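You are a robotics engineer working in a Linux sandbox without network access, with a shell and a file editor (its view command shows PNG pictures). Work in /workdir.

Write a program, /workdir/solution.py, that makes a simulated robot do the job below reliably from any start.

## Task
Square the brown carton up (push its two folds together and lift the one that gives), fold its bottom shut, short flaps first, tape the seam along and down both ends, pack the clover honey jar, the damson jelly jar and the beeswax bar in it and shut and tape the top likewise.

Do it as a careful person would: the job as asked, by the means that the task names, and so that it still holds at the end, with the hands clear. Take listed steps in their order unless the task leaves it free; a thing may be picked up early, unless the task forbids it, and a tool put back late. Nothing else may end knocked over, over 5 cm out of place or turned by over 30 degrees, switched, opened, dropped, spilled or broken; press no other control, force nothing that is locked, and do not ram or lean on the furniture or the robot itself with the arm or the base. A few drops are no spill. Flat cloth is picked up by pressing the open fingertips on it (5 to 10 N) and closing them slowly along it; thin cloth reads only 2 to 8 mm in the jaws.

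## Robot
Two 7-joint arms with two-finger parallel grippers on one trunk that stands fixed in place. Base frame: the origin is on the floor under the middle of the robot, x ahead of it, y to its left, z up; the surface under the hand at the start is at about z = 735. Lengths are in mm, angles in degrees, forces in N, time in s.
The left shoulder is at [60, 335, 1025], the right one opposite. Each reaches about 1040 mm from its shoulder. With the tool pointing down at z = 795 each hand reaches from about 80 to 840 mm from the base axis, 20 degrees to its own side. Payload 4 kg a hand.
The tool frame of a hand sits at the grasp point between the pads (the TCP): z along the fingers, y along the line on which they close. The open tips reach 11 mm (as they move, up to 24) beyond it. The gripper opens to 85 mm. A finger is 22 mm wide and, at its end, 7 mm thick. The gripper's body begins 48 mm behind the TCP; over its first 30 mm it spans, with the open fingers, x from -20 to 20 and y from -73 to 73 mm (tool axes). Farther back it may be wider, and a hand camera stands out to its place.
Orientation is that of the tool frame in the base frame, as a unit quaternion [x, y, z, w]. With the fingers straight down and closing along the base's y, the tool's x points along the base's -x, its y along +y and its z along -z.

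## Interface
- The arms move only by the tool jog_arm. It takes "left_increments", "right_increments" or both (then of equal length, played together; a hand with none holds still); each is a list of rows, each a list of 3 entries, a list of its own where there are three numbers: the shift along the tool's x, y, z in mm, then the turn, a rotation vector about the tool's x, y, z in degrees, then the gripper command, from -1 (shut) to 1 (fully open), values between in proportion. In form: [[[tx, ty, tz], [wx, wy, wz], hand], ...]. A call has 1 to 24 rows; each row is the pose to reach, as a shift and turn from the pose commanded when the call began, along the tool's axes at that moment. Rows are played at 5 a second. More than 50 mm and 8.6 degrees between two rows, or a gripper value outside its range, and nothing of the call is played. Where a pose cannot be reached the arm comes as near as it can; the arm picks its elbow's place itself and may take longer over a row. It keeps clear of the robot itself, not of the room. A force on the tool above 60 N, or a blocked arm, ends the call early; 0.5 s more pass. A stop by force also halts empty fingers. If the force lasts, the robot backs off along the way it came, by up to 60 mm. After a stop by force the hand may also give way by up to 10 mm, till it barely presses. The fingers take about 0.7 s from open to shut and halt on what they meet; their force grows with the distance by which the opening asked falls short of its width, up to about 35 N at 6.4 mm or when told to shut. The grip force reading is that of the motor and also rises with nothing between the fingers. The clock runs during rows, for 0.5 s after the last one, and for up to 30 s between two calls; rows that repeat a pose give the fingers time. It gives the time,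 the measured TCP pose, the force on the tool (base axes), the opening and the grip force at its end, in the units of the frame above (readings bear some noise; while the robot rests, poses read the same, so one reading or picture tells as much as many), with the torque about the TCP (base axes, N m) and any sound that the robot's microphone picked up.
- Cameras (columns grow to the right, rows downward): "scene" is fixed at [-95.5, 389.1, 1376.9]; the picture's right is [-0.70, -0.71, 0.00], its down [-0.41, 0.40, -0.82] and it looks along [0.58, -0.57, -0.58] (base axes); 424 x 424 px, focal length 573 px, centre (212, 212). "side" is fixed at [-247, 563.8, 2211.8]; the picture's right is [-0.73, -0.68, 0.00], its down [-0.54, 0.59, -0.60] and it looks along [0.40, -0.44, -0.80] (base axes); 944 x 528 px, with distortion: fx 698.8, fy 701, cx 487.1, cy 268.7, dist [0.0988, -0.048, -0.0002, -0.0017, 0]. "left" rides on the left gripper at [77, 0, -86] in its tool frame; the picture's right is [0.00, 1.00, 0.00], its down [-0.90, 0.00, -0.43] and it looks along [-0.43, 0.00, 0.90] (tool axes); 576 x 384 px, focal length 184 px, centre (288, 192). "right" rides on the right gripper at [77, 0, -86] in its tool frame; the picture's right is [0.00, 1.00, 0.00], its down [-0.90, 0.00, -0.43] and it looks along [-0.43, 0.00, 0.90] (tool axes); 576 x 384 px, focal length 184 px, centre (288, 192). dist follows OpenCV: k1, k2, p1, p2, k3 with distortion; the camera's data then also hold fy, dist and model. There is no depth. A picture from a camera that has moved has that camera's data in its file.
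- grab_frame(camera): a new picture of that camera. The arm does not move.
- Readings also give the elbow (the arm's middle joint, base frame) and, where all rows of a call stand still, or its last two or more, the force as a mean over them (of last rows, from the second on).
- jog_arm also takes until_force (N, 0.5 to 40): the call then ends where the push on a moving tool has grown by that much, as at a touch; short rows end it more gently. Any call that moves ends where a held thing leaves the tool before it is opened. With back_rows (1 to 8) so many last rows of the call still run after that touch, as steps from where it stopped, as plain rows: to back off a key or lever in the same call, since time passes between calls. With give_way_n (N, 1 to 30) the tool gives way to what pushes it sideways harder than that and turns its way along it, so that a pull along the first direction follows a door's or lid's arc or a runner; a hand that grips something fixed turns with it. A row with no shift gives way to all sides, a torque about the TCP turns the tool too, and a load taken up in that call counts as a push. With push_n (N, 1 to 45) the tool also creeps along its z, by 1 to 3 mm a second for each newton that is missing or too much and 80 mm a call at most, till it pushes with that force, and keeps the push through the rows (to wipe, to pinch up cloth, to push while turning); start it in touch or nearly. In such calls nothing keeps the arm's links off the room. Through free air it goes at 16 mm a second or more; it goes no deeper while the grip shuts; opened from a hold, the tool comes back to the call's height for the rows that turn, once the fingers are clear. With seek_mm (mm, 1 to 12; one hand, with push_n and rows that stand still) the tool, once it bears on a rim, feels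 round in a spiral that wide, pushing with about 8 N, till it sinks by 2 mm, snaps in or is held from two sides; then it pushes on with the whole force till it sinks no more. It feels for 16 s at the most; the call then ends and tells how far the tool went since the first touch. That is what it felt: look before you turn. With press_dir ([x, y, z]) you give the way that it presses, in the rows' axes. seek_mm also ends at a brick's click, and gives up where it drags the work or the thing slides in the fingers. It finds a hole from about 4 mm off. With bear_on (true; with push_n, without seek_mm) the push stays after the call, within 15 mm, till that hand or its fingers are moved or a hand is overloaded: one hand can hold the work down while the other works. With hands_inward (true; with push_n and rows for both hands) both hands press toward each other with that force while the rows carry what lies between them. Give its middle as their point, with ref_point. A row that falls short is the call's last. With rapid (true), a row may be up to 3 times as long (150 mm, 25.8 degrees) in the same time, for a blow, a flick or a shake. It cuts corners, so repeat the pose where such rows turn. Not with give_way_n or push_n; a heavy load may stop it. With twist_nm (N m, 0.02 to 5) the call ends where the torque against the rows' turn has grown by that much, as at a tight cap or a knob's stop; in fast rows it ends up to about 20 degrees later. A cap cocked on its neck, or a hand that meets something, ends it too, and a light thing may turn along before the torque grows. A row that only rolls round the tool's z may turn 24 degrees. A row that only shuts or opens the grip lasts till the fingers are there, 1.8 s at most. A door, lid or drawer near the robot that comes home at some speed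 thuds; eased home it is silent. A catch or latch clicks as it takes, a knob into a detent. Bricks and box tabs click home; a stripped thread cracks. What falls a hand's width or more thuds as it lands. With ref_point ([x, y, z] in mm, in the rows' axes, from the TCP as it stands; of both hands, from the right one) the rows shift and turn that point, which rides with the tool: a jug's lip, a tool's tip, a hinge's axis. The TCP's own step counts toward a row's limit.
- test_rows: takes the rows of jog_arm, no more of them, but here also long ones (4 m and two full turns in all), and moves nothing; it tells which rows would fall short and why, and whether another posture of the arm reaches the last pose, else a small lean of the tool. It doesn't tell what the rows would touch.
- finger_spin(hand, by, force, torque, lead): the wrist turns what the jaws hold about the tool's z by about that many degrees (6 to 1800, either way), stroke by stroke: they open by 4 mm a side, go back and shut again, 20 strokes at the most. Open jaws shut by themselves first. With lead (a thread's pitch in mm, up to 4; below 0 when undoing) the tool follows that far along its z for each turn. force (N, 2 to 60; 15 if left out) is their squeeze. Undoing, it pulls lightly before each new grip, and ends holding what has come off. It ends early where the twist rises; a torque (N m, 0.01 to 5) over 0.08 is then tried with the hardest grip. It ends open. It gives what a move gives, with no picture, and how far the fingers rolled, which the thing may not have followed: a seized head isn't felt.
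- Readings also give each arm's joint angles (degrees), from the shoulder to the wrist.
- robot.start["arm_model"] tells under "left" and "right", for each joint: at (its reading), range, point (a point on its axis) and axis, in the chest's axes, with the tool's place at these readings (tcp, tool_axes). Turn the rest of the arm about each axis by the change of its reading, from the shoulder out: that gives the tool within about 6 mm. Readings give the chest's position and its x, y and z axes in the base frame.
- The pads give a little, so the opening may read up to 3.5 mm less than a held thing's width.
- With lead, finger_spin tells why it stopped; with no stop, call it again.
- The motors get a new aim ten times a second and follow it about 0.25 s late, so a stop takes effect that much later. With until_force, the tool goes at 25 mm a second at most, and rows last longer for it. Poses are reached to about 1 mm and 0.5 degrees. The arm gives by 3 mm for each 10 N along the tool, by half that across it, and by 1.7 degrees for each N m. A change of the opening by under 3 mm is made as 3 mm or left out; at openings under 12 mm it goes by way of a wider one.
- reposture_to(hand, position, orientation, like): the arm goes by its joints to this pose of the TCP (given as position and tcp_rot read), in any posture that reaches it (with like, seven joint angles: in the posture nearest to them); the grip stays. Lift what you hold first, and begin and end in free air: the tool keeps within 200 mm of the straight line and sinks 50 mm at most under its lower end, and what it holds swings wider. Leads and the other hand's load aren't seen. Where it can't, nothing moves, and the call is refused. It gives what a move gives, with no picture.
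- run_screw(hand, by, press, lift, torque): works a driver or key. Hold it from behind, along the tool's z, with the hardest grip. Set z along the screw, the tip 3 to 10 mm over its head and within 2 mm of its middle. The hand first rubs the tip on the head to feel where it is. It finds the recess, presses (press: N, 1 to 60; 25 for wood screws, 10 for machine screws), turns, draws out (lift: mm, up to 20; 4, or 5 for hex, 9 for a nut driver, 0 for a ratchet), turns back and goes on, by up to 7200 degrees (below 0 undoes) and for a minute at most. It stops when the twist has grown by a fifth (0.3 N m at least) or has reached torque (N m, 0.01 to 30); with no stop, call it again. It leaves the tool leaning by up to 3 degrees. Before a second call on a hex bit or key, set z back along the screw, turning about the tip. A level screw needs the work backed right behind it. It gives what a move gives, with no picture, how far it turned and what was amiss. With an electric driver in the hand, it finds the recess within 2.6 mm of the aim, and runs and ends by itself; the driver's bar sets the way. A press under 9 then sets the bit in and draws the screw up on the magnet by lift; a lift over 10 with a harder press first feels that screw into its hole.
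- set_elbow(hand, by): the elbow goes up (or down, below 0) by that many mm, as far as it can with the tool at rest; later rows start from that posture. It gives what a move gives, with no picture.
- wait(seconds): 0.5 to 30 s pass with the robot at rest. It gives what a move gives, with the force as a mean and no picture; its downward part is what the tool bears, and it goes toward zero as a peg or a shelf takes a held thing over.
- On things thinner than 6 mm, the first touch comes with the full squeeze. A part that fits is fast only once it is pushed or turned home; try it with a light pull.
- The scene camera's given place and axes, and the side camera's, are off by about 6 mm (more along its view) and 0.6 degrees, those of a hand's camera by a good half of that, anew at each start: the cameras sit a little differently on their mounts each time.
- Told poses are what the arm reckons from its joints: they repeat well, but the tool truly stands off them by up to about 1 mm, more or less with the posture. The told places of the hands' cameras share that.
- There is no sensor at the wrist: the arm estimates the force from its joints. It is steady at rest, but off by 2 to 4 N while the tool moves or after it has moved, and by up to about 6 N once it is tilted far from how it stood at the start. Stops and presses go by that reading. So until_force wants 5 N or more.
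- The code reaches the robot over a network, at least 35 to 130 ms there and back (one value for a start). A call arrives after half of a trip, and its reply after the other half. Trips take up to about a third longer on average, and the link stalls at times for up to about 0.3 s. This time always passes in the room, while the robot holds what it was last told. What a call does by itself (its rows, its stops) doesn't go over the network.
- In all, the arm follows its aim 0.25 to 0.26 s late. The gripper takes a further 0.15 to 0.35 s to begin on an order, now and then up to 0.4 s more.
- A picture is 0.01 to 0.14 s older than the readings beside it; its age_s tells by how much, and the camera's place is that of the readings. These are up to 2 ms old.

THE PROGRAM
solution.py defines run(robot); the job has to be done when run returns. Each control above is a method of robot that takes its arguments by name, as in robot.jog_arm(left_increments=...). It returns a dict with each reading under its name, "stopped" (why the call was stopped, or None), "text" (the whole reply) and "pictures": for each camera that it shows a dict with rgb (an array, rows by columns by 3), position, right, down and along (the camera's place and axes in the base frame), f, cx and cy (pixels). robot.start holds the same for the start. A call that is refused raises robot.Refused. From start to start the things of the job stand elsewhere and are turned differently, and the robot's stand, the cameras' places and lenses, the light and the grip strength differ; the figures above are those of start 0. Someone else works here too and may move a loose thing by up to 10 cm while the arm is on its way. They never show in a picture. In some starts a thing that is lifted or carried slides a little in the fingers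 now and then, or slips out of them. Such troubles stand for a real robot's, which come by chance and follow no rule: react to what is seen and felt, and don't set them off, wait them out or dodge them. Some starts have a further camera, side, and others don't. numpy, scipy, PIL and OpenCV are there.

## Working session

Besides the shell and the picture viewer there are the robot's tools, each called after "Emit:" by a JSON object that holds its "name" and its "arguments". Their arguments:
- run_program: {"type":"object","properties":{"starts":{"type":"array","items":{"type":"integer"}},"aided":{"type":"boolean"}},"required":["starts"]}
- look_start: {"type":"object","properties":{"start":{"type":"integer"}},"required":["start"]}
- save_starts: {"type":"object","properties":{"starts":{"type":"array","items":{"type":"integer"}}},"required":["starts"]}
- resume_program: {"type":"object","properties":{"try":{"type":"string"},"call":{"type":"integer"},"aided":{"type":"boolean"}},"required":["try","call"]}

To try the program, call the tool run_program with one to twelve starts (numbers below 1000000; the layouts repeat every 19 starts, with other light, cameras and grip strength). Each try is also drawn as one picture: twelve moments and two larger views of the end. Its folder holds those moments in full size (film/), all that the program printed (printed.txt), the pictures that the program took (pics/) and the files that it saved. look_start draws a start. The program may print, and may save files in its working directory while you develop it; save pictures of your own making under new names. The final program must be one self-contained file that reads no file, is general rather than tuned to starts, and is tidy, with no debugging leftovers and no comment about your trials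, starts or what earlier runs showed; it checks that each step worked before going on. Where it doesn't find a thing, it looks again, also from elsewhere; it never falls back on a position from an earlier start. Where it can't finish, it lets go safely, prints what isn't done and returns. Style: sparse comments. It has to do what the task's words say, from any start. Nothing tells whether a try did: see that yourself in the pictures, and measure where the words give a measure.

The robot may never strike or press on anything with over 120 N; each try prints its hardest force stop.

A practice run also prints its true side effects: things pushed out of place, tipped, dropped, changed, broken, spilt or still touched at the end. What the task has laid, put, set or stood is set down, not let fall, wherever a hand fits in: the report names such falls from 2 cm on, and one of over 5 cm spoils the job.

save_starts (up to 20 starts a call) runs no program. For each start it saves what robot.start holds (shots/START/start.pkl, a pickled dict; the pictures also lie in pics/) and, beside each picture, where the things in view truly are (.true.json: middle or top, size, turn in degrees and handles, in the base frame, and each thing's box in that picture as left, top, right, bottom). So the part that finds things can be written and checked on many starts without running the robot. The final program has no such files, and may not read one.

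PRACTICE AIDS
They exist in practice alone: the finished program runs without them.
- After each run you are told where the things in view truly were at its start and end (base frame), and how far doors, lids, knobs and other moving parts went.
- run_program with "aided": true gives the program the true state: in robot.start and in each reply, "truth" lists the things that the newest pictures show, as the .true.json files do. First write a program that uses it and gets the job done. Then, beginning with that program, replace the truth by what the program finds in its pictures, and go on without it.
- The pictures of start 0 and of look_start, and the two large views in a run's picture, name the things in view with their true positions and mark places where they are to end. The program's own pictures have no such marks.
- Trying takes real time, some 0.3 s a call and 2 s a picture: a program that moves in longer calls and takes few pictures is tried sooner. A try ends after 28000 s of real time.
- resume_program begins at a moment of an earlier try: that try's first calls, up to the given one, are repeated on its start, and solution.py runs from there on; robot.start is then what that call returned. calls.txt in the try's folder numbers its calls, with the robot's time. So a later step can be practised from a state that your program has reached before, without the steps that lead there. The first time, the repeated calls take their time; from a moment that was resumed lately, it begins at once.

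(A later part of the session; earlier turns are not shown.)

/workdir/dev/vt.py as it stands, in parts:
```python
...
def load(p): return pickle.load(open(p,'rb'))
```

```bash
cd /workdir; ls; ls dev
```

```text
__pycache__
dev
pics
runs
shots
solution.py
start0
v
core.py
dbg.py
e1.py
e10.py
e11.py
e12.py
e13.py
e14.py
e15.py
e16.py
e17.py
e18.py
e2.py
e2b.py
e3.py
e3b.py
e4.py
e5.py
e6.py
e7.py
e8.py
e9.py
ex.py
job.py
kin.py
kinlib.py
lib0.py
mk.sh
mont.py
r1.py
r2.py
r3.py
r4.py
r5.py
r6.py
r7.py
t1.py
t10.py
t11.py
t2.py
t3.py
t4.py
t5.py
t6.py
t7.py
t8.py
t9.py
vt.py
```

```bash
cd /workdir/dev; cat core.py
```

```text
import math

import cv2
import numpy as np
from scipy.optimize import least_squares, minimize
from scipy.spatial.transform import Rotation

X, Y, Z = np.eye(3)
LEFT, RIGHT = 'left', 'right'
HANDS = (LEFT, RIGHT)
SIDE = {LEFT: 1, RIGHT: -1}
DOWN = np.diag([-1., 1., -1.])
TABLE = 735.
LOST = 'left the tool'


class Trouble(Exception):
    """A step did not go as it should."""


def sin(deg):
    return math.sin(math.radians(deg))


def cos(deg):
    return math.cos(math.radians(deg))


def norm(v):
    return float(np.linalg.norm(v))


def unit(v):
    return np.asarray(v, float) / norm(v)


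def wrap(deg, period=360.):
    return (deg + period / 2) % period - period / 2


def heading(deg):
    return np.array([cos(deg), sin(deg), 0.])


def bearing(v):
    return math.degrees(math.atan2(v[1], v[0]))


def rot(axis, deg):
    return Rotation.from_rotvec(unit(axis) * math.radians(deg)).as_matrix()


def angle_between(Ra, Rb):
    return math.degrees(Rotation.from_matrix(Ra.T @ Rb).magnitude())


def tool(turn, lean=0., toward=0.):
    """Fingers down, turned about the vertical, with the wrist leaning toward a bearing."""
    return rot(np.cross(Z, heading(toward)), lean) @ rot(Z, turn) @ DOWN


def swing_and_turn(R, side):
    """Splits an orientation into lean and turn, the turn taken within the wrist's range."""
    axis = np.cross(-Z, R[:, 2])
    swing = axis / max(norm(axis), 1e-9) * math.atan2(norm(axis), -R[2, 2])
    x = Rotation.from_rotvec(-swing).apply(R[:, 0])
    return swing, side * (wrap(side * bearing(-x) - 120) + 120)


def tip_length(gap):
    return 24.3 - 54 * (1 - math.sqrt(1 - ((gap / 2 - 5) / 57.15) ** 2))


class Pose:
    """A hand's place, orientation and opening; None keeps what was."""

    def __init__(self, p=None, R=None, gap=None):
        self.p = None if p is None else np.array(p, float)
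        self.R, self.gap = R, gap

    def after(self, last):
        return Pose(*(b if a is None else a for a, b in zip((self.p, self.R, self.gap), (last.p, last.R, last.gap))))

    def shifted(self, by):
        return Pose(self.p + by, self.R, self.gap)


def tip_at(point, R, gap=0.):
    return Pose(point - R[:, 2] * tip_length(gap), R, gap)


def wrist_reach(h, pose):
    return norm(pose.p - 309.5 * pose.R[:, 2] - (60, SIDE[h] * 335, 1025))


class Frame:
    """A place and yaw on the table: x points away from the robot, y to its left, z is the height."""

    def __init__(self, x, y, yaw):
        self.x, self.y, self.yaw = float(x), float(y), float(yaw)
        self.R = rot(Z, yaw)
        self.origin = np.array([x, y, 0.])

    def __call__(self, x, y, z=0.):
        return self.origin + self.R @ (x, y, z)

    def local(self, p):
        return (np.asarray(p) - self.origin[:np.shape(p)[-1]]) @ self.R[:np.shape(p)[-1], :np.shape(p)[-1]]

    def tool(self, turn, lean=0., toward=0.):
        return tool(turn + self.yaw, lean, toward + self.yaw)

    def toward(self, other, k):
        return Frame(self.x + (other.x - self.x) * k, self.y + (other.y - self.y) * k,
                     self.yaw + (other.yaw - self.yaw) * k)


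class Arms:
    """Moves the hands to poses in the base frame and keeps the last readings."""

    def __init__(self, robot):
        self.robot = robot
        self.reading = robot.start
        self.sounds = []
        self.aim = {h: Pose(self.position(h), self.orientation(h), min(85., self.gap(h))) for h in HANDS}

    def position(self, h):
        return np.array(self.reading[h + '_position'], float)

    def orientation(self, h):
        return Rotation.from_quat(self.reading[h + '_tcp_rot']).as_matrix()

    def force(self, h):
        return np.array(self.reading[h + '_force'], float)

    def torque(self, h):
        return np.array(self.reading[h + '_torque'], float)

    def gap(self, h):
        return self.reading[h + '_finger_gap']

    def lag(self, h):
        """How far the hand is held off its aim."""
        return self.position(h) - self.aim[h].p

    def settle(self, h):
        self.aim[h] = Pose(self.position(h), self.orientation(h), self.aim[h].gap)

    def note(self, reply):
        self.reading = reply
        for line in reply['text'].split('\n'):
            if line.startswith('heard:'):
                self.sounds += [word.strip() for word in line[6:].split(',')]

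    def wait(self, seconds):
        self.note(self.robot.wait(seconds=seconds))

    def row(self, h, pose):
        aim = self.aim[h]
        turn = np.degrees(Rotation.from_matrix(aim.R.T @ pose.R).as_rotvec())
        return [(aim.R.T @ (pose.p - aim.p)).tolist(), turn.tolist(), pose.gap / 42.5 - 1]

    def play(self, tracks, **options):
        """Plays equally long lists of poses; returns why it ended early, or None."""
        count = len(next(iter(tracks.values())))
        size = math.ceil(count / math.ceil(count / 24))
        for i in range(0, count, size):
            part = {h: track[i:i + size] for h, track in tracks.items()}
            rows = {h + '_increments': [self.row(h, pose) for pose in part[h]] for h in part}
            self.note(self.robot.jog_arm(**rows, **options))
            self.aim.update({h: part[h][-1] for h in part})
            if self.reading['stopped']:
                for h in HANDS:
                    self.settle(h)
                return self.reading['stopped']
            for h in part:
                off = norm(self.lag(h)) + 3 * angle_between(self.aim[h].R, self.orientation(h))
                if h + ' hand out of reach' in self.reading['text'] and off > 8:
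                    self.settle(h)
                    return f'the {h} hand is out of reach'
        return None

    def tracks(self, ways, step, turn):
        """Rows through the given poses, the hands keeping time with each other."""
        last = {h: self.aim[h] for h in ways}
        tracks = {h: [] for h in ways}
        for i in range(max(map(len, ways.values()))):
            goal = {h: way[min(i, len(way) - 1)].after(last[h]) for h, way in ways.items()}
            ends, count = {}, 1
            for h in ways:
                (s0, t0), (s1, t1) = ends[h] = [swing_and_turn(q.R, SIDE[h]) for q in (last[h], goal[h])]
                if angle_between(last[h].R, goal[h].R) < 45:
                    t1 = t0 + wrap(t1 - t0)
                    ends[h][1] = s1, t1
                sweep = math.degrees(norm(s1 - s0)) + abs(t1 - t0)
                count = max(count, math.ceil(norm(goal[h].p - last[h].p) / step), math.ceil(sweep / turn))
            for h in ways:
                (s0, t0), (s1, t1) = ends[h]
                for k in np.arange(1, count + 1) / count:
                    R = Rotation.from_rotvec(s0 + (s1 - s0) * k).as_matrix() @ tool(t0 + (t1 - t0) * k)
                    tracks[h].append(Pose(last[h].p + (goal[h].p - last[h].p) * k, R, goal[h].gap))
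            last = goal
        return tracks

    def attempt(self, ways, step=35., turn=8., **options):
        return self.play(self.tracks(ways, step, turn), **options)

    def move(self, ways, letting_go=False, **options):
        stopped = self.attempt(ways, **options)
        for _ in range(2 * letting_go):
            if stopped and LOST in stopped:
                stopped = self.attempt({h: way[-1:] for h, way in ways.items()}, **options)
        if stopped:
            raise Trouble(stopped)

    def go(self, h, *way, **options):
        self.move({h: way}, **options)

    def both(self, pose, *args, **options):
        """Both hands go through pose(hand, *a) for each a."""
        self.move({h: [pose(h, *a) for a in args] for h in HANDS}, **options)

    def shift(self, h, by, **options):
        self.go(h, self.aim[h].shifted(by), **options)

    def touch(self, h, by, force=6.):
        """Moves on until the hand meets something; tells whether it did."""
        return bool(self.attempt({h: [self.aim[h].shifted(by)]}, step=3., until_force=force))

    def grip(self, gaps):
        self.move({h: [Pose(gap=gap)] * 6 for h, gap in gaps.items()})
```

```bash
cd /workdir/dev; cat job.py; cat dbg.py
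```

```text
# The carton, measured from the middle of its walls.
HALF_LENGTH, HALF_WIDTH, CARD = 110., 75., 3.5
SHORT_HINGE, LONG_HINGE, SHORT_FLAP, LONG_FLAP = 47., 50.5, 76., 77.
END = HALF_LENGTH + CARD
LID = LONG_HINGE + CARD / 2
ON_FLAPS, ON_SIDE, UPRIGHT = TABLE + 126.5, TABLE + HALF_WIDTH + CARD, TABLE + 52.5
WORK_YAW = 25.

# The tape gun: x from handle to roller, y toward the roll, z off its side plate.
ROLL = (38., 11.)
ROLLER, ROLLER_RADIUS = np.array([141., -50., 0.]), 13.
GUN_GRIP, GUN_LEAN, GUN_HEIGHT = np.array([-44., -16., 0.]), 45., TABLE + 29
TAIL = 56.


class Job:
    def __init__(self, robot):
        self.arms = Arms(robot)

    def lift_hands(self, height):
        arms = self.arms
        ways = {h: [arms.aim[h].shifted(Z * (height - arms.aim[h].p[2]))] for h in HANDS if arms.aim[h].p[2] < height}
        if ways:
            arms.move(ways)

    def drag_flat(self, path):
        """Slides the flat carton along a list of frames under two fingertips."""
        arms = self.arms
        spots = {LEFT: 45., RIGHT: -195.}

        def on(h, frame, z):
            return tip_at(frame(0, spots[h], z), tool(SIDE[h] * 90, 10, SIDE[h] * 90))
        arms.both(on, (path[0], TABLE + 110), (path[0], TABLE + 20))
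        arms.both(on, (path[0], TABLE + 7), step=3)
        arms.both(on, *[(frame, TABLE + 7) for frame in path], step=12, turn=4)
        arms.both(on, (path[-1], TABLE + 30), step=8)

    def open_tube(self, flat):
        """Pushes the two folds together and swings the right one up until the walls stand square."""
        arms = self.arms
        fold = {LEFT: HALF_LENGTH, RIGHT: -HALF_LENGTH - 2 * HALF_WIDTH}

        def finger(h, y, z, lean=10):
            return tip_at(flat(0, y, z), flat.tool(0, lean, 90 * SIDE[h]))

        def tip(h):
            return flat.local(arms.position(h) + arms.orientation(h)[:, 2] * tip_length(0))
        arms.both(lambda h, z: finger(h, fold[h] + SIDE[h] * 17, z), (TABLE + 60,), (TABLE + 8,))
        level = {}
        for h, above in ((LEFT, .3), (RIGHT, 7.)):
            if not arms.touch(h, -Z * 14, 5):
                raise Trouble('the table was not felt')
            level[h] = tip(h)[2] + above
        arms.both(lambda h: finger(h, fold[h] + SIDE[h] * 17, level[h]), ())
        arms.go(LEFT, finger(LEFT, fold[LEFT] + 7, level[LEFT]), step=4)
        if not arms.touch(RIGHT, flat.R @ Y * 42, 8):
            raise Trouble('the folds were not felt')
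        y = {h: tip(h)[1] for h in HANDS}
        self.dbg(f'folds {y} {level}')

        def stage(h, angle, squeeze, lean):
            if h == LEFT:
                return finger(h, y[h] - squeeze * .8, level[h] + (lean - 10) * .06, lean)
            return finger(h, y[h] + squeeze + 2 * HALF_WIDTH * (cos(2) - cos(angle)),
                          level[h] + 2 * HALF_WIDTH * (sin(angle) - sin(2)))
        arms.both(stage, (2, 9, 10), step=1)
        arms.both(stage, (8, 9, 10), step=1)
        keys = np.array([(8, 9, 10), (20, 5, 10), (40, 3, 25), (65, 3, 42), (86, 3, 42)], float)
        for a, b in zip(keys, keys[1:]):
            arms.both(stage, *np.linspace(a, b, 9)[1:])
        return Frame(*flat(0, tip(LEFT)[1] - 7 - END)[:2], flat.yaw)

    @staticmethod
    def clasp(h, frame, height, roll=0., squeeze=0., gap=85., lean=58., skew=0.):
        """A hand's fingertips on an end wall, with the carton rolled about its long axis."""
        side = SIDE[h]
        R = rot(Y, roll - 72) @ tool(side * 90, lean, side * 90)
        point = frame(0, side * (END + 11 * abs(R[1, 0]) - squeeze), height - side * skew * sin(roll))
        return tip_at(point, frame.R @ R, gap)

    def clasp_tube(self, tube):
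        arms = self.arms
        high = {LEFT: -28., RIGHT: 42.}
        arms.both(lambda h: self.clasp(h, tube, ON_SIDE + high[h], gap=0), (), step=8, turn=4)
        self.dbg('slid', True)
        arms.both(lambda h, k: self.clasp(h, tube, ON_SIDE + 12 * k + high[h] * (1 - k), gap=85 * k),
                  *[(k,) for k in np.linspace(0, 1, 9)[1:]])
        self.dbg('opened', True)
        arms.both(self.clasp, (tube, ON_SIDE + 6), step=3)

    def roll_over(self, start, low, goal, high, gap=60., lean=52., skew=0.):
        """Turns the clasped carton a quarter about its long axis, near side up, and sets it down."""
        arms = self.arms

        def hand(h, frame, z, roll, squeeze):
            return self.clasp(h, frame, z, roll, squeeze, gap, lean, skew)
        arms.both(hand, (start, low, 0, 7), step=1.5)
        self.dbg('squeeze', True)
        peak = TABLE + 165
        way = []
        for k in np.linspace(0, 1, 21):
            base = low + (high - low) * k + 12
            way.append((start.toward(goal, k), base + (peak - base) * sin(180 * k) ** .6, 90 * k, 7))
        arms.both(hand, *way, step=12)
        self.dbg('rolled', True)
        arms.both(hand, (goal, high, 90, 6), (goal, high - 5, 90, 2), step=2, letting_go=True)
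        arms.both(hand, (goal, high - 5, 90, -22), step=4, letting_go=True)
        self.dbg('free', True)

    def square(self, box, corner, goal, height, bend=135.):
        """Takes both short flaps, works the corners past square so that they stay, and puts the carton at the goal."""
        arms = self.arms

        def pinch(h, frame, angle, z, gap):
            return Pose(frame(0, SIDE[h] * HALF_LENGTH, height + z), frame.tool(angle + 90), gap)
        self.lift_hands(height + 190)
        arms.both(pinch, (box, corner, 190, 48), (box, corner, 113, 48), step=25)
        arms.grip({h: 0. for h in HANDS})
        self.dbg('pinched', True)
        arms.both(pinch, (goal, 90, 113, 0), (goal, bend, 113, 0), step=10, turn=4)
        self.dbg('bent', True)
        arms.wait(5)
        arms.both(pinch, (goal, 90, 113, 0), turn=4)
        arms.grip({h: 48. for h in HANDS})
        arms.both(pinch, (goal, 90, 190, 48), step=20)

    @staticmethod
    def on_short_flap(h, box, height, angle, radius, x=0., reach=11.):
        inward = radius * sin(angle) - reach * np.clip((90 - angle) / 15, -1, 1)
        return box(x, SIDE[h] * (HALF_LENGTH - inward), height + SHORT_HINGE + radius * cos(angle) + 2)

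    def fold_long_flaps(self, hands, box, height, y):
        """Folds the near flap with the left hand, the far one with the right, and keeps them pressed."""
        def tip(h, inward, z):
            point = box(-SIDE[h] * (HALF_WIDTH - inward), y, height + LONG_HINGE + z)
            return tip_at(point, box.tool(90 - SIDE[h] * 90, 45, SIDE[h] * 90))
        self.arms.move({h: [tip(h, 25, 110), tip(h, -30, 110), tip(h, -30, 74)] for h in hands})
        arc = [(a, np.interp(a, (0, 25, 55), (70, 58, 48))) for a in np.linspace(0, 102, 18)]
        self.arms.move({h: [tip(h, r * sin(a) - 14 * cos(a), r * cos(a) + 7 * sin(a)) for a, r in arc] for h in hands}, step=10)

    def leave_long_flaps(self, box):
        arms = self.arms
        arms.wait(15)
        arms.both(lambda h, out, up: arms.aim[h].shifted(box.R @ (-SIDE[h] * out, 0, up)), (8, 35), (25, 75), (28, 135), step=20)

    def fold_bottom(self, box):
        """Bends the short flaps far enough in to stay level, then folds the long flaps over them."""
        arms = self.arms

        def tip(h, angle):
            point = self.on_short_flap(h, box, ON_FLAPS, angle, 56)
            return tip_at(point, box.tool(90, np.interp(angle, (105, 150), (22, 10)), SIDE[h] * 90))
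        arms.both(lambda h: tip(h, -20).shifted(Z * 70), ())
        arms.both(tip, *[(a,) for a in np.linspace(-20, 150, 22)], step=12)
        self.dbg('deep', True)
        arms.wait(10)
        arms.both(lambda h: arms.aim[h].shifted(Z * 175), (), step=15)
        self.dbg('short', True)
        self.fold_long_flaps(HANDS, box, ON_FLAPS, 0)
        self.dbg('long', True)
        self.leave_long_flaps(box)

    def fold_top(self, box):
        """One open hand keeps both short flaps down on the jars until the first long flap lies over them."""
        arms = self.arms

        def tip(h, angle):
            if h == RIGHT:
                point = self.on_short_flap(h, box, UPRIGHT, angle, np.interp(angle, (50, 98), (58, 45)), 40, 9)
                return tip_at(point, box.tool(180, 40, -90))
            point = self.on_short_flap(h, box, UPRIGHT, angle, np.interp(angle, (50, 98), (58, 68)), -33, 1)
            R = box.tool(0, np.interp(angle, (50, 95), (20, 0)), 90)
            return tip_at(point - 42.5 * R[:, 1], R, 85.)
        arms.both(lambda h: tip(h, -22).shifted(Z * 70), ())
        arms.both(tip, *[(a,) for a in np.linspace(-22, 98, 18)], step=12)
        arms.shift(RIGHT, Z * 100, step=15)
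        arms.go(LEFT, tip_at(box(-33, 0, TABLE + 71), box.tool(0), 85.), step=4)
        self.dbg('short', True)
        self.fold_long_flaps([RIGHT], box, UPRIGHT, -45)
        self.dbg('far', True)
        arms.shift(LEFT, Z * 125, step=15)
        self.fold_long_flaps([LEFT], box, UPRIGHT, -15)
        self.dbg('long', True)
        self.leave_long_flaps(box)

    def gun_grip(self, gun, lean, z=0., gap=55.):
        return Pose(gun(*GUN_GRIP[:2], GUN_HEIGHT + z), gun.tool(180, lean, 180), gap)

    def handy(self, gun):
        """The gun's place, turned about its roll as far as it takes to grip it from behind."""
        hub = gun(*ROLL)
        for yaw in np.arange(gun.yaw, gun.yaw + 90, 5):
            turned = Frame(*(hub - rot(Z, yaw) @ (*ROLL, 0))[:2], yaw)
            if wrist_reach(RIGHT, self.gun_grip(turned, GUN_LEAN)) > 290:
                break
        return turned

    def turn_gun(self, gun, goal):
        """Moves the gun along the table, taking it from straight above."""
        arms = self.arms
        arms.go(RIGHT, self.gun_grip(gun, 0, 90), self.gun_grip(gun, 0), step=25)
        arms.grip({RIGHT: 0.})
        arms.go(RIGHT, *[self.gun_grip(gun.toward(goal, k), 0, z, 0) for k, z in ((0, 4), (1, 4), (1, 0))], step=8, turn=4)
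        arms.grip({RIGHT: 55.})
        arms.go(RIGHT, self.gun_grip(goal, 0, 90))

    def take_gun(self, gun):
        arms = self.arms
        arms.go(RIGHT, self.gun_grip(gun, GUN_LEAN, 90), self.gun_grip(gun, GUN_LEAN), step=25)
        arms.grip({RIGHT: 0.})
        self.dbg('gun', hands=[RIGHT])
        held = arms.aim[RIGHT]
        self.gun_in_hand = held.R.T @ gun.R
        self.roller_in_hand = held.R.T @ (gun(*ROLLER[:2], GUN_HEIGHT) - held.p)
        arms.shift(RIGHT, Z * 12, step=4)

    def return_gun(self, gun):
        arms = self.arms
        arms.go(RIGHT, self.gun_grip(gun, GUN_LEAN, 300, 0), self.gun_grip(gun, GUN_LEAN, 20, 0), step=25)
        arms.go(RIGHT, self.gun_grip(gun, GUN_LEAN, 0, 0), step=4)
        arms.grip({RIGHT: 55.})
        arms.go(RIGHT, self.gun_grip(gun, GUN_LEAN, 120))

    def tape(self, box, height):
        """Rolls one strip up the right end, along the seam and down the left end, and cuts it."""
        arms = self.arms
        top = height + LID

        def gun(y, z, pitch):
            R = box.R @ rot(X, pitch) @ np.column_stack([-Z, -Y, -X]) @ self.gun_in_hand.T
            return Pose(box(0, y, top + z) - R @ self.roller_in_hand, R, 0.)

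        def straddle(z, gap=60.):
            return tip_at(box(0, 78, top + 7 + z), box.tool(90, 40, 90), gap)

        def aside(z):
            return tip_at(box(58, 15, top + 6 + z), box.tool(45, 35, 45))

        def roller():
            return box.local(arms.position(RIGHT) + arms.orientation(RIGHT) @ self.roller_in_hand) - Z * top

        def lean_on_wall(side, z, pitch):
            """Presses the roller on an end wall until the arm gives by a set amount; returns the aim for it."""
            y = END + ROLLER_RADIUS + 4
            arms.go(RIGHT, gun(side * y, z, pitch), step=4)
            y -= 11
            for _ in range(4):
                arms.go(RIGHT, gun(side * y, z, pitch), step=3)
                give = side * roller()[1] - y
                show(f'give {give:.1f}')
                if 5 < give < 8:
                    return side * y
                y -= np.clip(1.2 * (6.5 - give), -5, 5)
            raise Trouble('the end wall was not felt with the roller')

        def show(tag, picture=False):
            self.dbg(f'{tag} roller {roller()}', picture, [RIGHT])
        arms.shift(RIGHT, Z * (top + 200 - arms.aim[RIGHT].p[2]), step=25)
        arms.go(LEFT, straddle(110), straddle(60))
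        arms.go(LEFT, straddle(0), step=8)
        arms.go(LEFT, straddle(-9), step=3)
        arms.go(RIGHT, gun(-190, 60, 20), step=25, turn=6)
        arms.go(RIGHT, gun(-150, 0, 20), gun(-142, -TAIL, 20), step=15)
        wall = lean_on_wall(-1, -TAIL, 20)
        arms.go(RIGHT, gun(wall, 0, 20), step=5)
        show('upA')
        arms.go(RIGHT, gun(wall, 15, 20), gun(-111, 15, 18), gun(-107, 10.5, 16), step=3, turn=3)
        arms.go(RIGHT, gun(-70, 10.5, 5), gun(-25, 10.5, 0), step=7, turn=3)
        show('half', True)
        arms.go(LEFT, straddle(-4, 68), straddle(40, 68), step=6)
        arms.go(LEFT, aside(40).shifted(box.R @ (20, 60, 0)), aside(20))
        arms.go(LEFT, aside(-10), step=4)
        arms.go(RIGHT, gun(40, 10.5, -10), gun(105, 10.5, -20), step=7, turn=3)
        arms.go(RIGHT, gun(120, 10.5, -20), gun(127, 9, -22), gun(131, 4, -28), step=3, turn=3)
        arms.go(RIGHT, gun(131, 0, -52), turn=4)
        show('edgeB', True)
        wall = lean_on_wall(1, -3, -52)
        arms.go(RIGHT, gun(wall, -TAIL, -52), step=5)
        show('wallB', True)
        for pitch in (-40, -34, -28, -22):
            arms.go(RIGHT, gun(wall, -TAIL, pitch), turn=2)
            show(f'cut{pitch}')
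            if 'snap' in arms.sounds[-2:]: break
        arms.go(RIGHT, gun(160, -TAIL, -35), gun(170, 40, -25), step=12)
        show('off', True)
        arms.go(LEFT, aside(60), step=15)
        arms.go(LEFT, Pose(box(60, 250, top + 220), box.tool(90, 20, 90)))
        arms.go(RIGHT, gun(100, 80, 0), gun(-190, 80, 10), step=25, turn=6)

    def turn_over(self, box, low, goal, high):
        """Takes the stiff carton between the hands and turns it a quarter."""
        arms = self.arms
        arms.both(self.clasp, *[(box, low, roll, -22, 60, 48) for roll in (72, 48, 24, 0)], step=20)
        arms.both(self.clasp, (box, low, 0, 0, 60, 52), step=5)
        self.roll_over(box, low, goal, high)

    def pick(self, spot, height, width, lean):
        """Takes a thing that lies along the spot's x, with the wrist leaning that way."""
        arms = self.arms
        R = spot.tool(0, lean, 0)
        arms.go(LEFT, Pose(spot(0, 0, TABLE + 150), R, min(85, width + 28)), Pose(spot(0, 0, height + 50)))
        arms.go(LEFT, Pose(spot(0, 0, height)), step=15)
        arms.grip({LEFT: width - 6})
        self.dbg('picked', False, [LEFT])
        arms.shift(LEFT, Z * 12, step=5)

    def put_in(self, box, y, height, lean, width):
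        arms = self.arms
        goal = Pose(box(0, y, height), box.tool(90, lean, 90))
        high = Pose(box(0, y * .55, UPRIGHT + 200), box.tool(90, max(lean, 0), 90))
        rim = Pose(box(0, y * .7, TABLE + 160), box.tool(90, max(lean, -12), 90))
        arms.shift(LEFT, Z * (high.p[2] - arms.aim[LEFT].p[2]), step=25)
        arms.go(LEFT, high, step=25)
        arms.go(LEFT, rim, goal.shifted(Z * 50), step=15, turn=4)
        self.dbg('half', False, [LEFT])
        arms.go(LEFT, goal.shifted(Z * 10), step=8)
        arms.go(LEFT, goal, step=3)
        self.dbg('down', 'side', [LEFT])
        arms.grip({LEFT: width + 7})
        arms.go(LEFT, goal.shifted(Z * 50), rim, high, step=20)

    def pack(self, box, bar, jars):
        for y, lean, jar in zip((75, -75), (-20, 40), jars):
            self.pick(jar, TABLE + 52, 54, lean)
            self.put_in(box, y, TABLE + 58.5, lean, 54)
        self.pick(bar, TABLE + 28, 42, 15)
        self.put_in(box, 0, TABLE + 35.5, 15, 42)


import pickle
np.set_printoptions(precision=1, suppress=True, linewidth=200)


def truth(reply):
    return {x['name']: x for x in reply.get('truth') or []}


def snap(self, cam, name=None):
    r = self.arms.robot.grab_frame(camera=cam)
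    p = r['pictures'][cam]
    if name:
        cv2.imwrite(f'{name}.png', p['rgb'][:, :, ::-1])
        pickle.dump(dict(pic=p, truth=r.get('truth'), last={k: v for k, v in self.arms.reading.items() if k != 'pictures'}), open(f'{name}.pkl', 'wb'))
    return truth(r)


def dbg(self, tag, picture=False, hands=HANDS):
    a = self.arms
    self.count = getattr(self, 'count', 0) + 1
    print(f"[{tag}] t={a.reading['clock']}", a.sounds[getattr(self, 'told', 0):] or '')
    self.told = len(a.sounds)
    for h in hands:
        print('  ', h[0], a.position(h), 'lag', a.lag(h), 'F', a.force(h), 'T', a.torque(h), a.gap(h), ' '.join(f'{q:.0f}' for q in a.reading[h + '_joint angles']), 'ez', a.reading[h + '_elbow'][2])
    if picture:
        T = snap(self, picture if isinstance(picture, str) else 'scene', f'd{self.count:02d}_' + tag.split()[0])
        out = [''.join(w[0] for w in k.split()[2:]) + f"={t['now']}" for k, t in sorted(T.items()) if 'now' in t and not k.endswith(('back wall', 'right wall'))]
        if 'brown carton left wall' in T and 'brown carton right wall' in T:
            b, _ = box_from_truth(T); out += [f'| box {b.x:.0f} {b.y:.0f} {b.yaw:.1f}']
        else: out += [f"| {k.split()[-1] if k != 'brown carton' else 'F'} {t['centre']} {t.get('yaw', '')} {t.get('tilt', '')}" for k, t in T.items() if k in ('brown carton', 'brown carton left wall', 'brown carton right wall')]
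        out += [f"| {k.split()[0]} {t['centre']} {t.get('yaw', '')} {t.get('tilt', '')}" for k, t in T.items() if k.endswith(('jar', 'bar', 'gun'))]
        print('   ST', *out)
        return T


_note = Arms.note
def note(self, reply):
    _note(self, reply)
    extra = [l[:170] for l in reply['text'].split('\n') if l and not l.startswith(('clock', 'left_', 'right_', 'chest', 'left joints', 'right joints', 'heard', 'stops so far', 'stopped in row'))]
    if extra: print('   NOTE', extra)
Arms.note = note
Job.dbg, Job.snap = dbg, snap


def box_from_truth(T):
    l, r = (np.array(T[f'brown carton {k} wall']['centre']) for k in ('left', 'right'))
    return Frame(*(l + r)[:2] / 2, wrap(bearing(l - r) - 90, 180)), T['brown carton left wall']['now']
```

```bash
cd /workdir/dev; cat vt.py t5.py t11.py mont.py mk.sh; cat kinlib.py; cat r1.py r5.py r6.py; python3 -c "
import json
for t in json.load(open('/workdir/shots/12/pics/000_side.true.json')) if False else []: print(t)
"; ls /workdir/shots/12/pics
```

```text
import numpy as np, cv2, pickle, json
from lib0 import *
def project(pic, P):
    d = np.asarray(P, float) - pic['position']
    x, y, z = d @ pic['right'], d @ pic['down'], d @ pic['along']
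    x, y = x / z, y / z
    if 'dist' in pic:
        k1,k2,p1,p2,k3 = pic['dist']; r2 = x*x+y*y; f = 1+k1*r2+k2*r2**2+k3*r2**3
        x, y = x*f+2*p1*x*y+p2*(r2+2*x*x), y*f+p1*(r2+2*y*y)+2*p2*x*y
    return np.stack([pic['cx'] + pic['f'] * x, pic['cy'] + pic.get('fy', pic['f']) * y], -1) - 0.5
def ray(pic, uv):
    uv = np.asarray(uv, float) + .5
    return pic['along'] + ((uv[..., :1] - pic['cx']) / pic['f']) * pic['right'] + ((uv[..., 1:] - pic['cy']) / pic['f']) * pic['down']
def rect(pic, o, ux, uy, xr, yr, res=0.5, grid=20):
    xs = np.arange(xr[0], xr[1], res); ys = np.arange(yr[1], yr[0], -res)
    P = np.asarray(o,float) + xs[None, :, None] * ux + ys[:, None, None] * uy
    uv = project(pic, P).astype(np.float32)
    im = cv2.remap(np.ascontiguousarray(pic['rgb'][:, :, ::-1]), uv[..., 0], uv[..., 1], cv2.INTER_CUBIC)
    if grid:
        for x in range(int(np.ceil(xr[0]/grid))*grid, int(xr[1]), grid):
            cv2.putText(im, str(x), (int((x-xr[0])/res)-10, 10), 0, .35, (0,255,255), 1)
            for y in range(int(np.ceil(yr[0]/grid))*grid, int(yr[1]), grid):
                cv2.circle(im, (int((x-xr[0])/res), int((yr[1]-y)/res)), 1, (0,255,0), -1)
        for y in range(int(np.ceil(yr[0]/grid))*grid, int(yr[1]), grid):
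            cv2.putText(im, str(y), (0, int((yr[1]-y)/res)+4), 0, .35, (0,255,255), 1)
    return im
def load(p): return pickle.load(open(p,'rb'))
import json,glob,numpy as np,cv2,math
def things(i):
    T={}
    for f in glob.glob(f'/workdir/shots/{i}/pics/*.true.json'):
        for t in json.load(open(f))['things']: T[t['name']]=t
    return T
if __name__=='__main__':
  ims=[]
  for i in range(19):
    T=things(i); im=np.full((240,350,3),255,np.uint8); S=.25
    P=lambda x,y:(int((500-y)*S),int((960-x)*S))
    for x in range(0,1000,100): cv2.line(im,P(x,500),P(x,-900),(225,225,225) if x%500 else (170,170,170))
    for y in range(-900,600,100): cv2.line(im,P(0,y),P(960,y),(225,225,225) if y%500 else (170,170,170))
    def box(t,x0,x1,y0,y1,col):
        a=math.radians(t['yaw']); c=t['centre']
        cv2.polylines(im,[np.array([P(c[0]+x*math.cos(a)-y*math.sin(a),c[1]+x*math.sin(a)+y*math.cos(a)) for x,y in((x0,y0),(x1,y0),(x1,y1),(x0,y1))])],True,col,1)
    box(T['brown carton'],-110,260,-127,127,(0,90,160)); box(T['brown carton'],-110,110,-50,50,(0,90,160))
    box(T['carton leaflet'],-210,210,-96,96,(0,0,0))
    if any('gun' in k for k in T):
        g=[T[k] for k in T if 'gun' in k][0]; box(g,-152,-21,-27,-5,(0,0,255)); box(g,-16,92,-43,65,(0,0,255)); box(g,128,154,-63,-37,(0,0,255))
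    for k,col in(('clover honey jar',(255,0,0)),('damson jelly jar',(160,0,160))): cv2.circle(im,P(*T[k]['centre'][:2]),int(27*S),col,1)
    box(T['beeswax bar'],-42,42,-21,21,(0,170,170))
    for y in (335,-335): cv2.circle(im,P(60,y),11,(0,0,0),-1)
    cv2.putText(im,str(i),(3,18),0,.6,(0,0,0),2); cv2.rectangle(im,(0,0),(349,239),(0,0,0)); ims.append(im)
    L=T['carton leaflet']; print(i,'carton',T['brown carton']['centre'][:2],T['brown carton']['yaw'],'leaf',L['centre'][:2],L['yaw'],'gun',[(T[k]['centre'][:2],T[k]['yaw']) for k in T if 'gun' in k],[k for k in T if 'gun' in k])
  ims.append(ims[0]*0)
  cv2.imwrite('/workdir/v/a.png',np.vstack([np.hstack(ims[k:k+4]) for k in range(0,20,4)]))
from vt import *
from t5 import things
ims=[]
for i in (12,3,8):
    S=load(f'/workdir/shots/{i}/start.pkl'); p=S['pictures']['right']
    for k in ('position','right','down','along'): p[k]=np.array(p[k])
    T=things(i); g=T['red tape gun']; a=np.radians(g['yaw']); print(p['position'],g['centre'])
    ux=np.array([np.cos(a),np.sin(a),0]); uy=np.array([-np.sin(a),np.cos(a),0])
    ims.append(rect(p,[*g['centre'][:2],780],ux,uy,(-180,180),(-80,80),res=.5))
cv2.imwrite('/workdir/v/a.png',np.vstack(ims))
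import sys, glob, cv2, numpy as np, os
run = sorted(glob.glob('/workdir/runs/*'))[-1] if sys.argv[1]=='-' else glob.glob('/workdir/runs/'+sys.argv[1]+'*')[0]
cols=int(sys.argv[2]); w=int(sys.argv[3])
fs=[]
for a in sys.argv[4:]: fs+=sorted(glob.glob(f'{run}/{a}.png'), key=(lambda f: f) if '/' in a else os.path.getmtime)
ims=[]
for f in fs:
    im=cv2.imread(f)
    if im.shape[1]==944: im=im[40:460,250:720]
    im=cv2.resize(im,(w,int(im.shape[0]*w/im.shape[1])),interpolation=cv2.INTER_CUBIC if w>im.shape[1] else cv2.INTER_AREA)
    cv2.putText(im,os.path.basename(f)[:-4],(4,16),0,.55,(0,255,255),2); ims.append(im)
rows=[]
for i in range(0,len(ims),cols):
    r=ims[i:i+cols]; h=max(x.shape[0] for x in r)
    r=[np.pad(x,((0,h-x.shape[0]),(0,0),(0,0))) for x in r]; r+= [np.zeros_like(r[0])]*(cols-len(r))
    rows.append(np.hstack(r))
cv2.imwrite('/workdir/v/a.png',np.vstack(rows)); print(run,len(ims))
#!/bin/bash
cd /workdir/dev; cat "$@" > /workdir/solution.py; python -m py_compile /workdir/solution.py
def skew(a): return np.array([[0,-a[2],a[1]],[a[2],0,-a[0]],[-a[1],a[0],0.]])
class Arm:
    def __init__(s, start, h):
        m = start['arm_model'][h]
        o = np.array(start['chest position']); A = np.array(start['chest axes']).T
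        s.q0 = np.array(m['at']); s.lim = np.array(m['range'])
        s.pt = np.array(m['point']) @ A.T + o
        ax = np.array(m['axis']) @ A.T; s.ax = ax/np.linalg.norm(ax,axis=1)[:,None]
        s.K = [skew(a) for a in s.ax]; s.K2=[k@k for k in s.K]
        s.p = A @ np.array(m['tcp']) + o
        s.R = Rot.from_matrix(A @ np.array(m['tool_axes']).T).as_matrix()
    def fk(s, q):
        R = np.eye(3); t = np.zeros(3); pts = []; axs = []
        for i, d in enumerate(np.radians(np.asarray(q) - s.q0)):
            pts.append(R @ s.pt[i] + t); axs.append(R @ s.ax[i])
            Ri = np.eye(3) + math.sin(d) * s.K[i] + (1 - math.cos(d)) * s.K2[i]
            t = t + R @ (s.pt[i] - Ri @ s.pt[i]); R = R @ Ri
        return R @ s.p + t, R @ s.R, np.array(pts), np.array(axs)
    def ik(s, p, R, q, it=60, pref=None, margin=2):
        q = np.array(q, float)
        for k in range(it):
            pc, Rc, pts, axs = s.fk(q)
            e = np.r_[(p - pc) / 300, Rot.from_matrix(R @ Rc.T).as_rotvec()]
            if np.linalg.norm(e) < 1e-3 and (pref is None or k>20): break
            J = np.vstack([np.cross(axs, pc - pts).T / 300, axs.T])
            free=np.ones(7)
            for _ in range(3):
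                Jf=J*free
                Ji = Jf.T @ np.linalg.inv(Jf @ Jf.T + 1e-3 * np.eye(6))
                dq = Ji @ e
                if pref is not None and k<it-8: dq += free*((np.eye(7) - Ji @ Jf) @ (np.radians(pref - q) * .15*free))
                dq = np.degrees(dq); dq *= min(1, 20 / (np.abs(dq).max() + 1e-9))
                bad=((q+dq<s.lim[:,0]+margin)&(q<=s.lim[:,0]+margin+1e-6))|((q+dq>s.lim[:,1]-margin)&(q>=s.lim[:,1]-margin-1e-6))
                if not (bad&(free>0)).any(): break
                free[bad]=0
            q = np.clip(q + dq, s.lim[:, 0] + margin, s.lim[:, 1] - margin)
        pc, Rc, pts, axs = s.fk(q)
        return q, np.linalg.norm(p - pc) + 5 * math.degrees(Rot.from_matrix(R @ Rc.T).magnitude())
    def all_ik(s, p, R, n=30, seed=0):
        rng=np.random.default_rng(seed); out=[]
        for i in range(n):
            q=s.q0 if i==0 else rng.uniform(s.lim[:,0]*.7,s.lim[:,1]*.7)
            q,e=s.ik(p,R,q)
            if e<2: out.append(q)
        return out


def run(robot):
    j = Job(robot); a = j.arms
    T = truth(robot.start); c = T['brown carton']
    flat = Frame(*c['centre'][:2], c['yaw'] + 90)
    goal = Frame(460, -100, 0)
    j.drag_flat([flat.toward(goal, k) for k in np.linspace(0, 1, 6)])
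    a.both(lambda h: a.aim[h].shifted(Z * 60), ())
    tube = j.open_tube(goal)
    j.clasp_tube(tube)
    j.roll_over(tube, ON_SIDE + 6, Frame(460, -190, 10), ON_FLAPS)
    box, corner = box_from_truth(j.snap('side'))
    goal = Frame(460, -200, 25)
    j.square(box, corner, goal, ON_FLAPS)
    j.dbg('squared', True)
    j.fold_short_flaps(goal, ON_FLAPS)
    j.dbg('short', True)
    j.fold_long_flaps(goal, ON_FLAPS)
    j.dbg('folded', True)


def run(robot):
    j = Job(robot); a = j.arms
    box = Frame(460, -200, 26)
    j.dbg('begin', True)
    j.lift_hands(1020)
    mid = Frame(460, -250, 12)
    a.both(j.clasp, (box, ON_FLAPS + 150, 72, -30, 60, 40))
    j.turn_over(box, ON_FLAPS, mid, ON_SIDE)
    box = Frame(460, -205, 25)
    j.turn_over(mid, ON_SIDE, box, UPRIGHT)
    a.both(j.clasp, (box, UPRIGHT + 220, 72, -35, 60, 40))
    j.dbg('upright', True)


def run(robot):
    j = Job(robot); a = j.arms
    box = Frame(460, -206, 24)
    j.lift_hands(1030)
    j.fold_top(box)
    box, _ = box_from_truth(j.dbg("folded", True))
    gun = Frame(454, -522, 12)
    stand = Frame(450, -615, 5)
    a.move({RIGHT: [j.gun_grip(gun, 0, 200)], LEFT: [Pose(box(0, 150, 1030), box.tool(90, 30, 90), 85)]})
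    j.turn_gun(gun, stand)
    j.take_gun(stand)
    j.tape(box, UPRIGHT)
    j.return_gun(stand)
    j.dbg('done', True)
    j.snap('side', 'end')
000_left.json
000_left.png
000_left.true.json
000_right.json
000_right.png
000_right.true.json
000_scene.json
000_scene.png
000_scene.true.json
000_side.json
000_side.png
000_side.true.json
```

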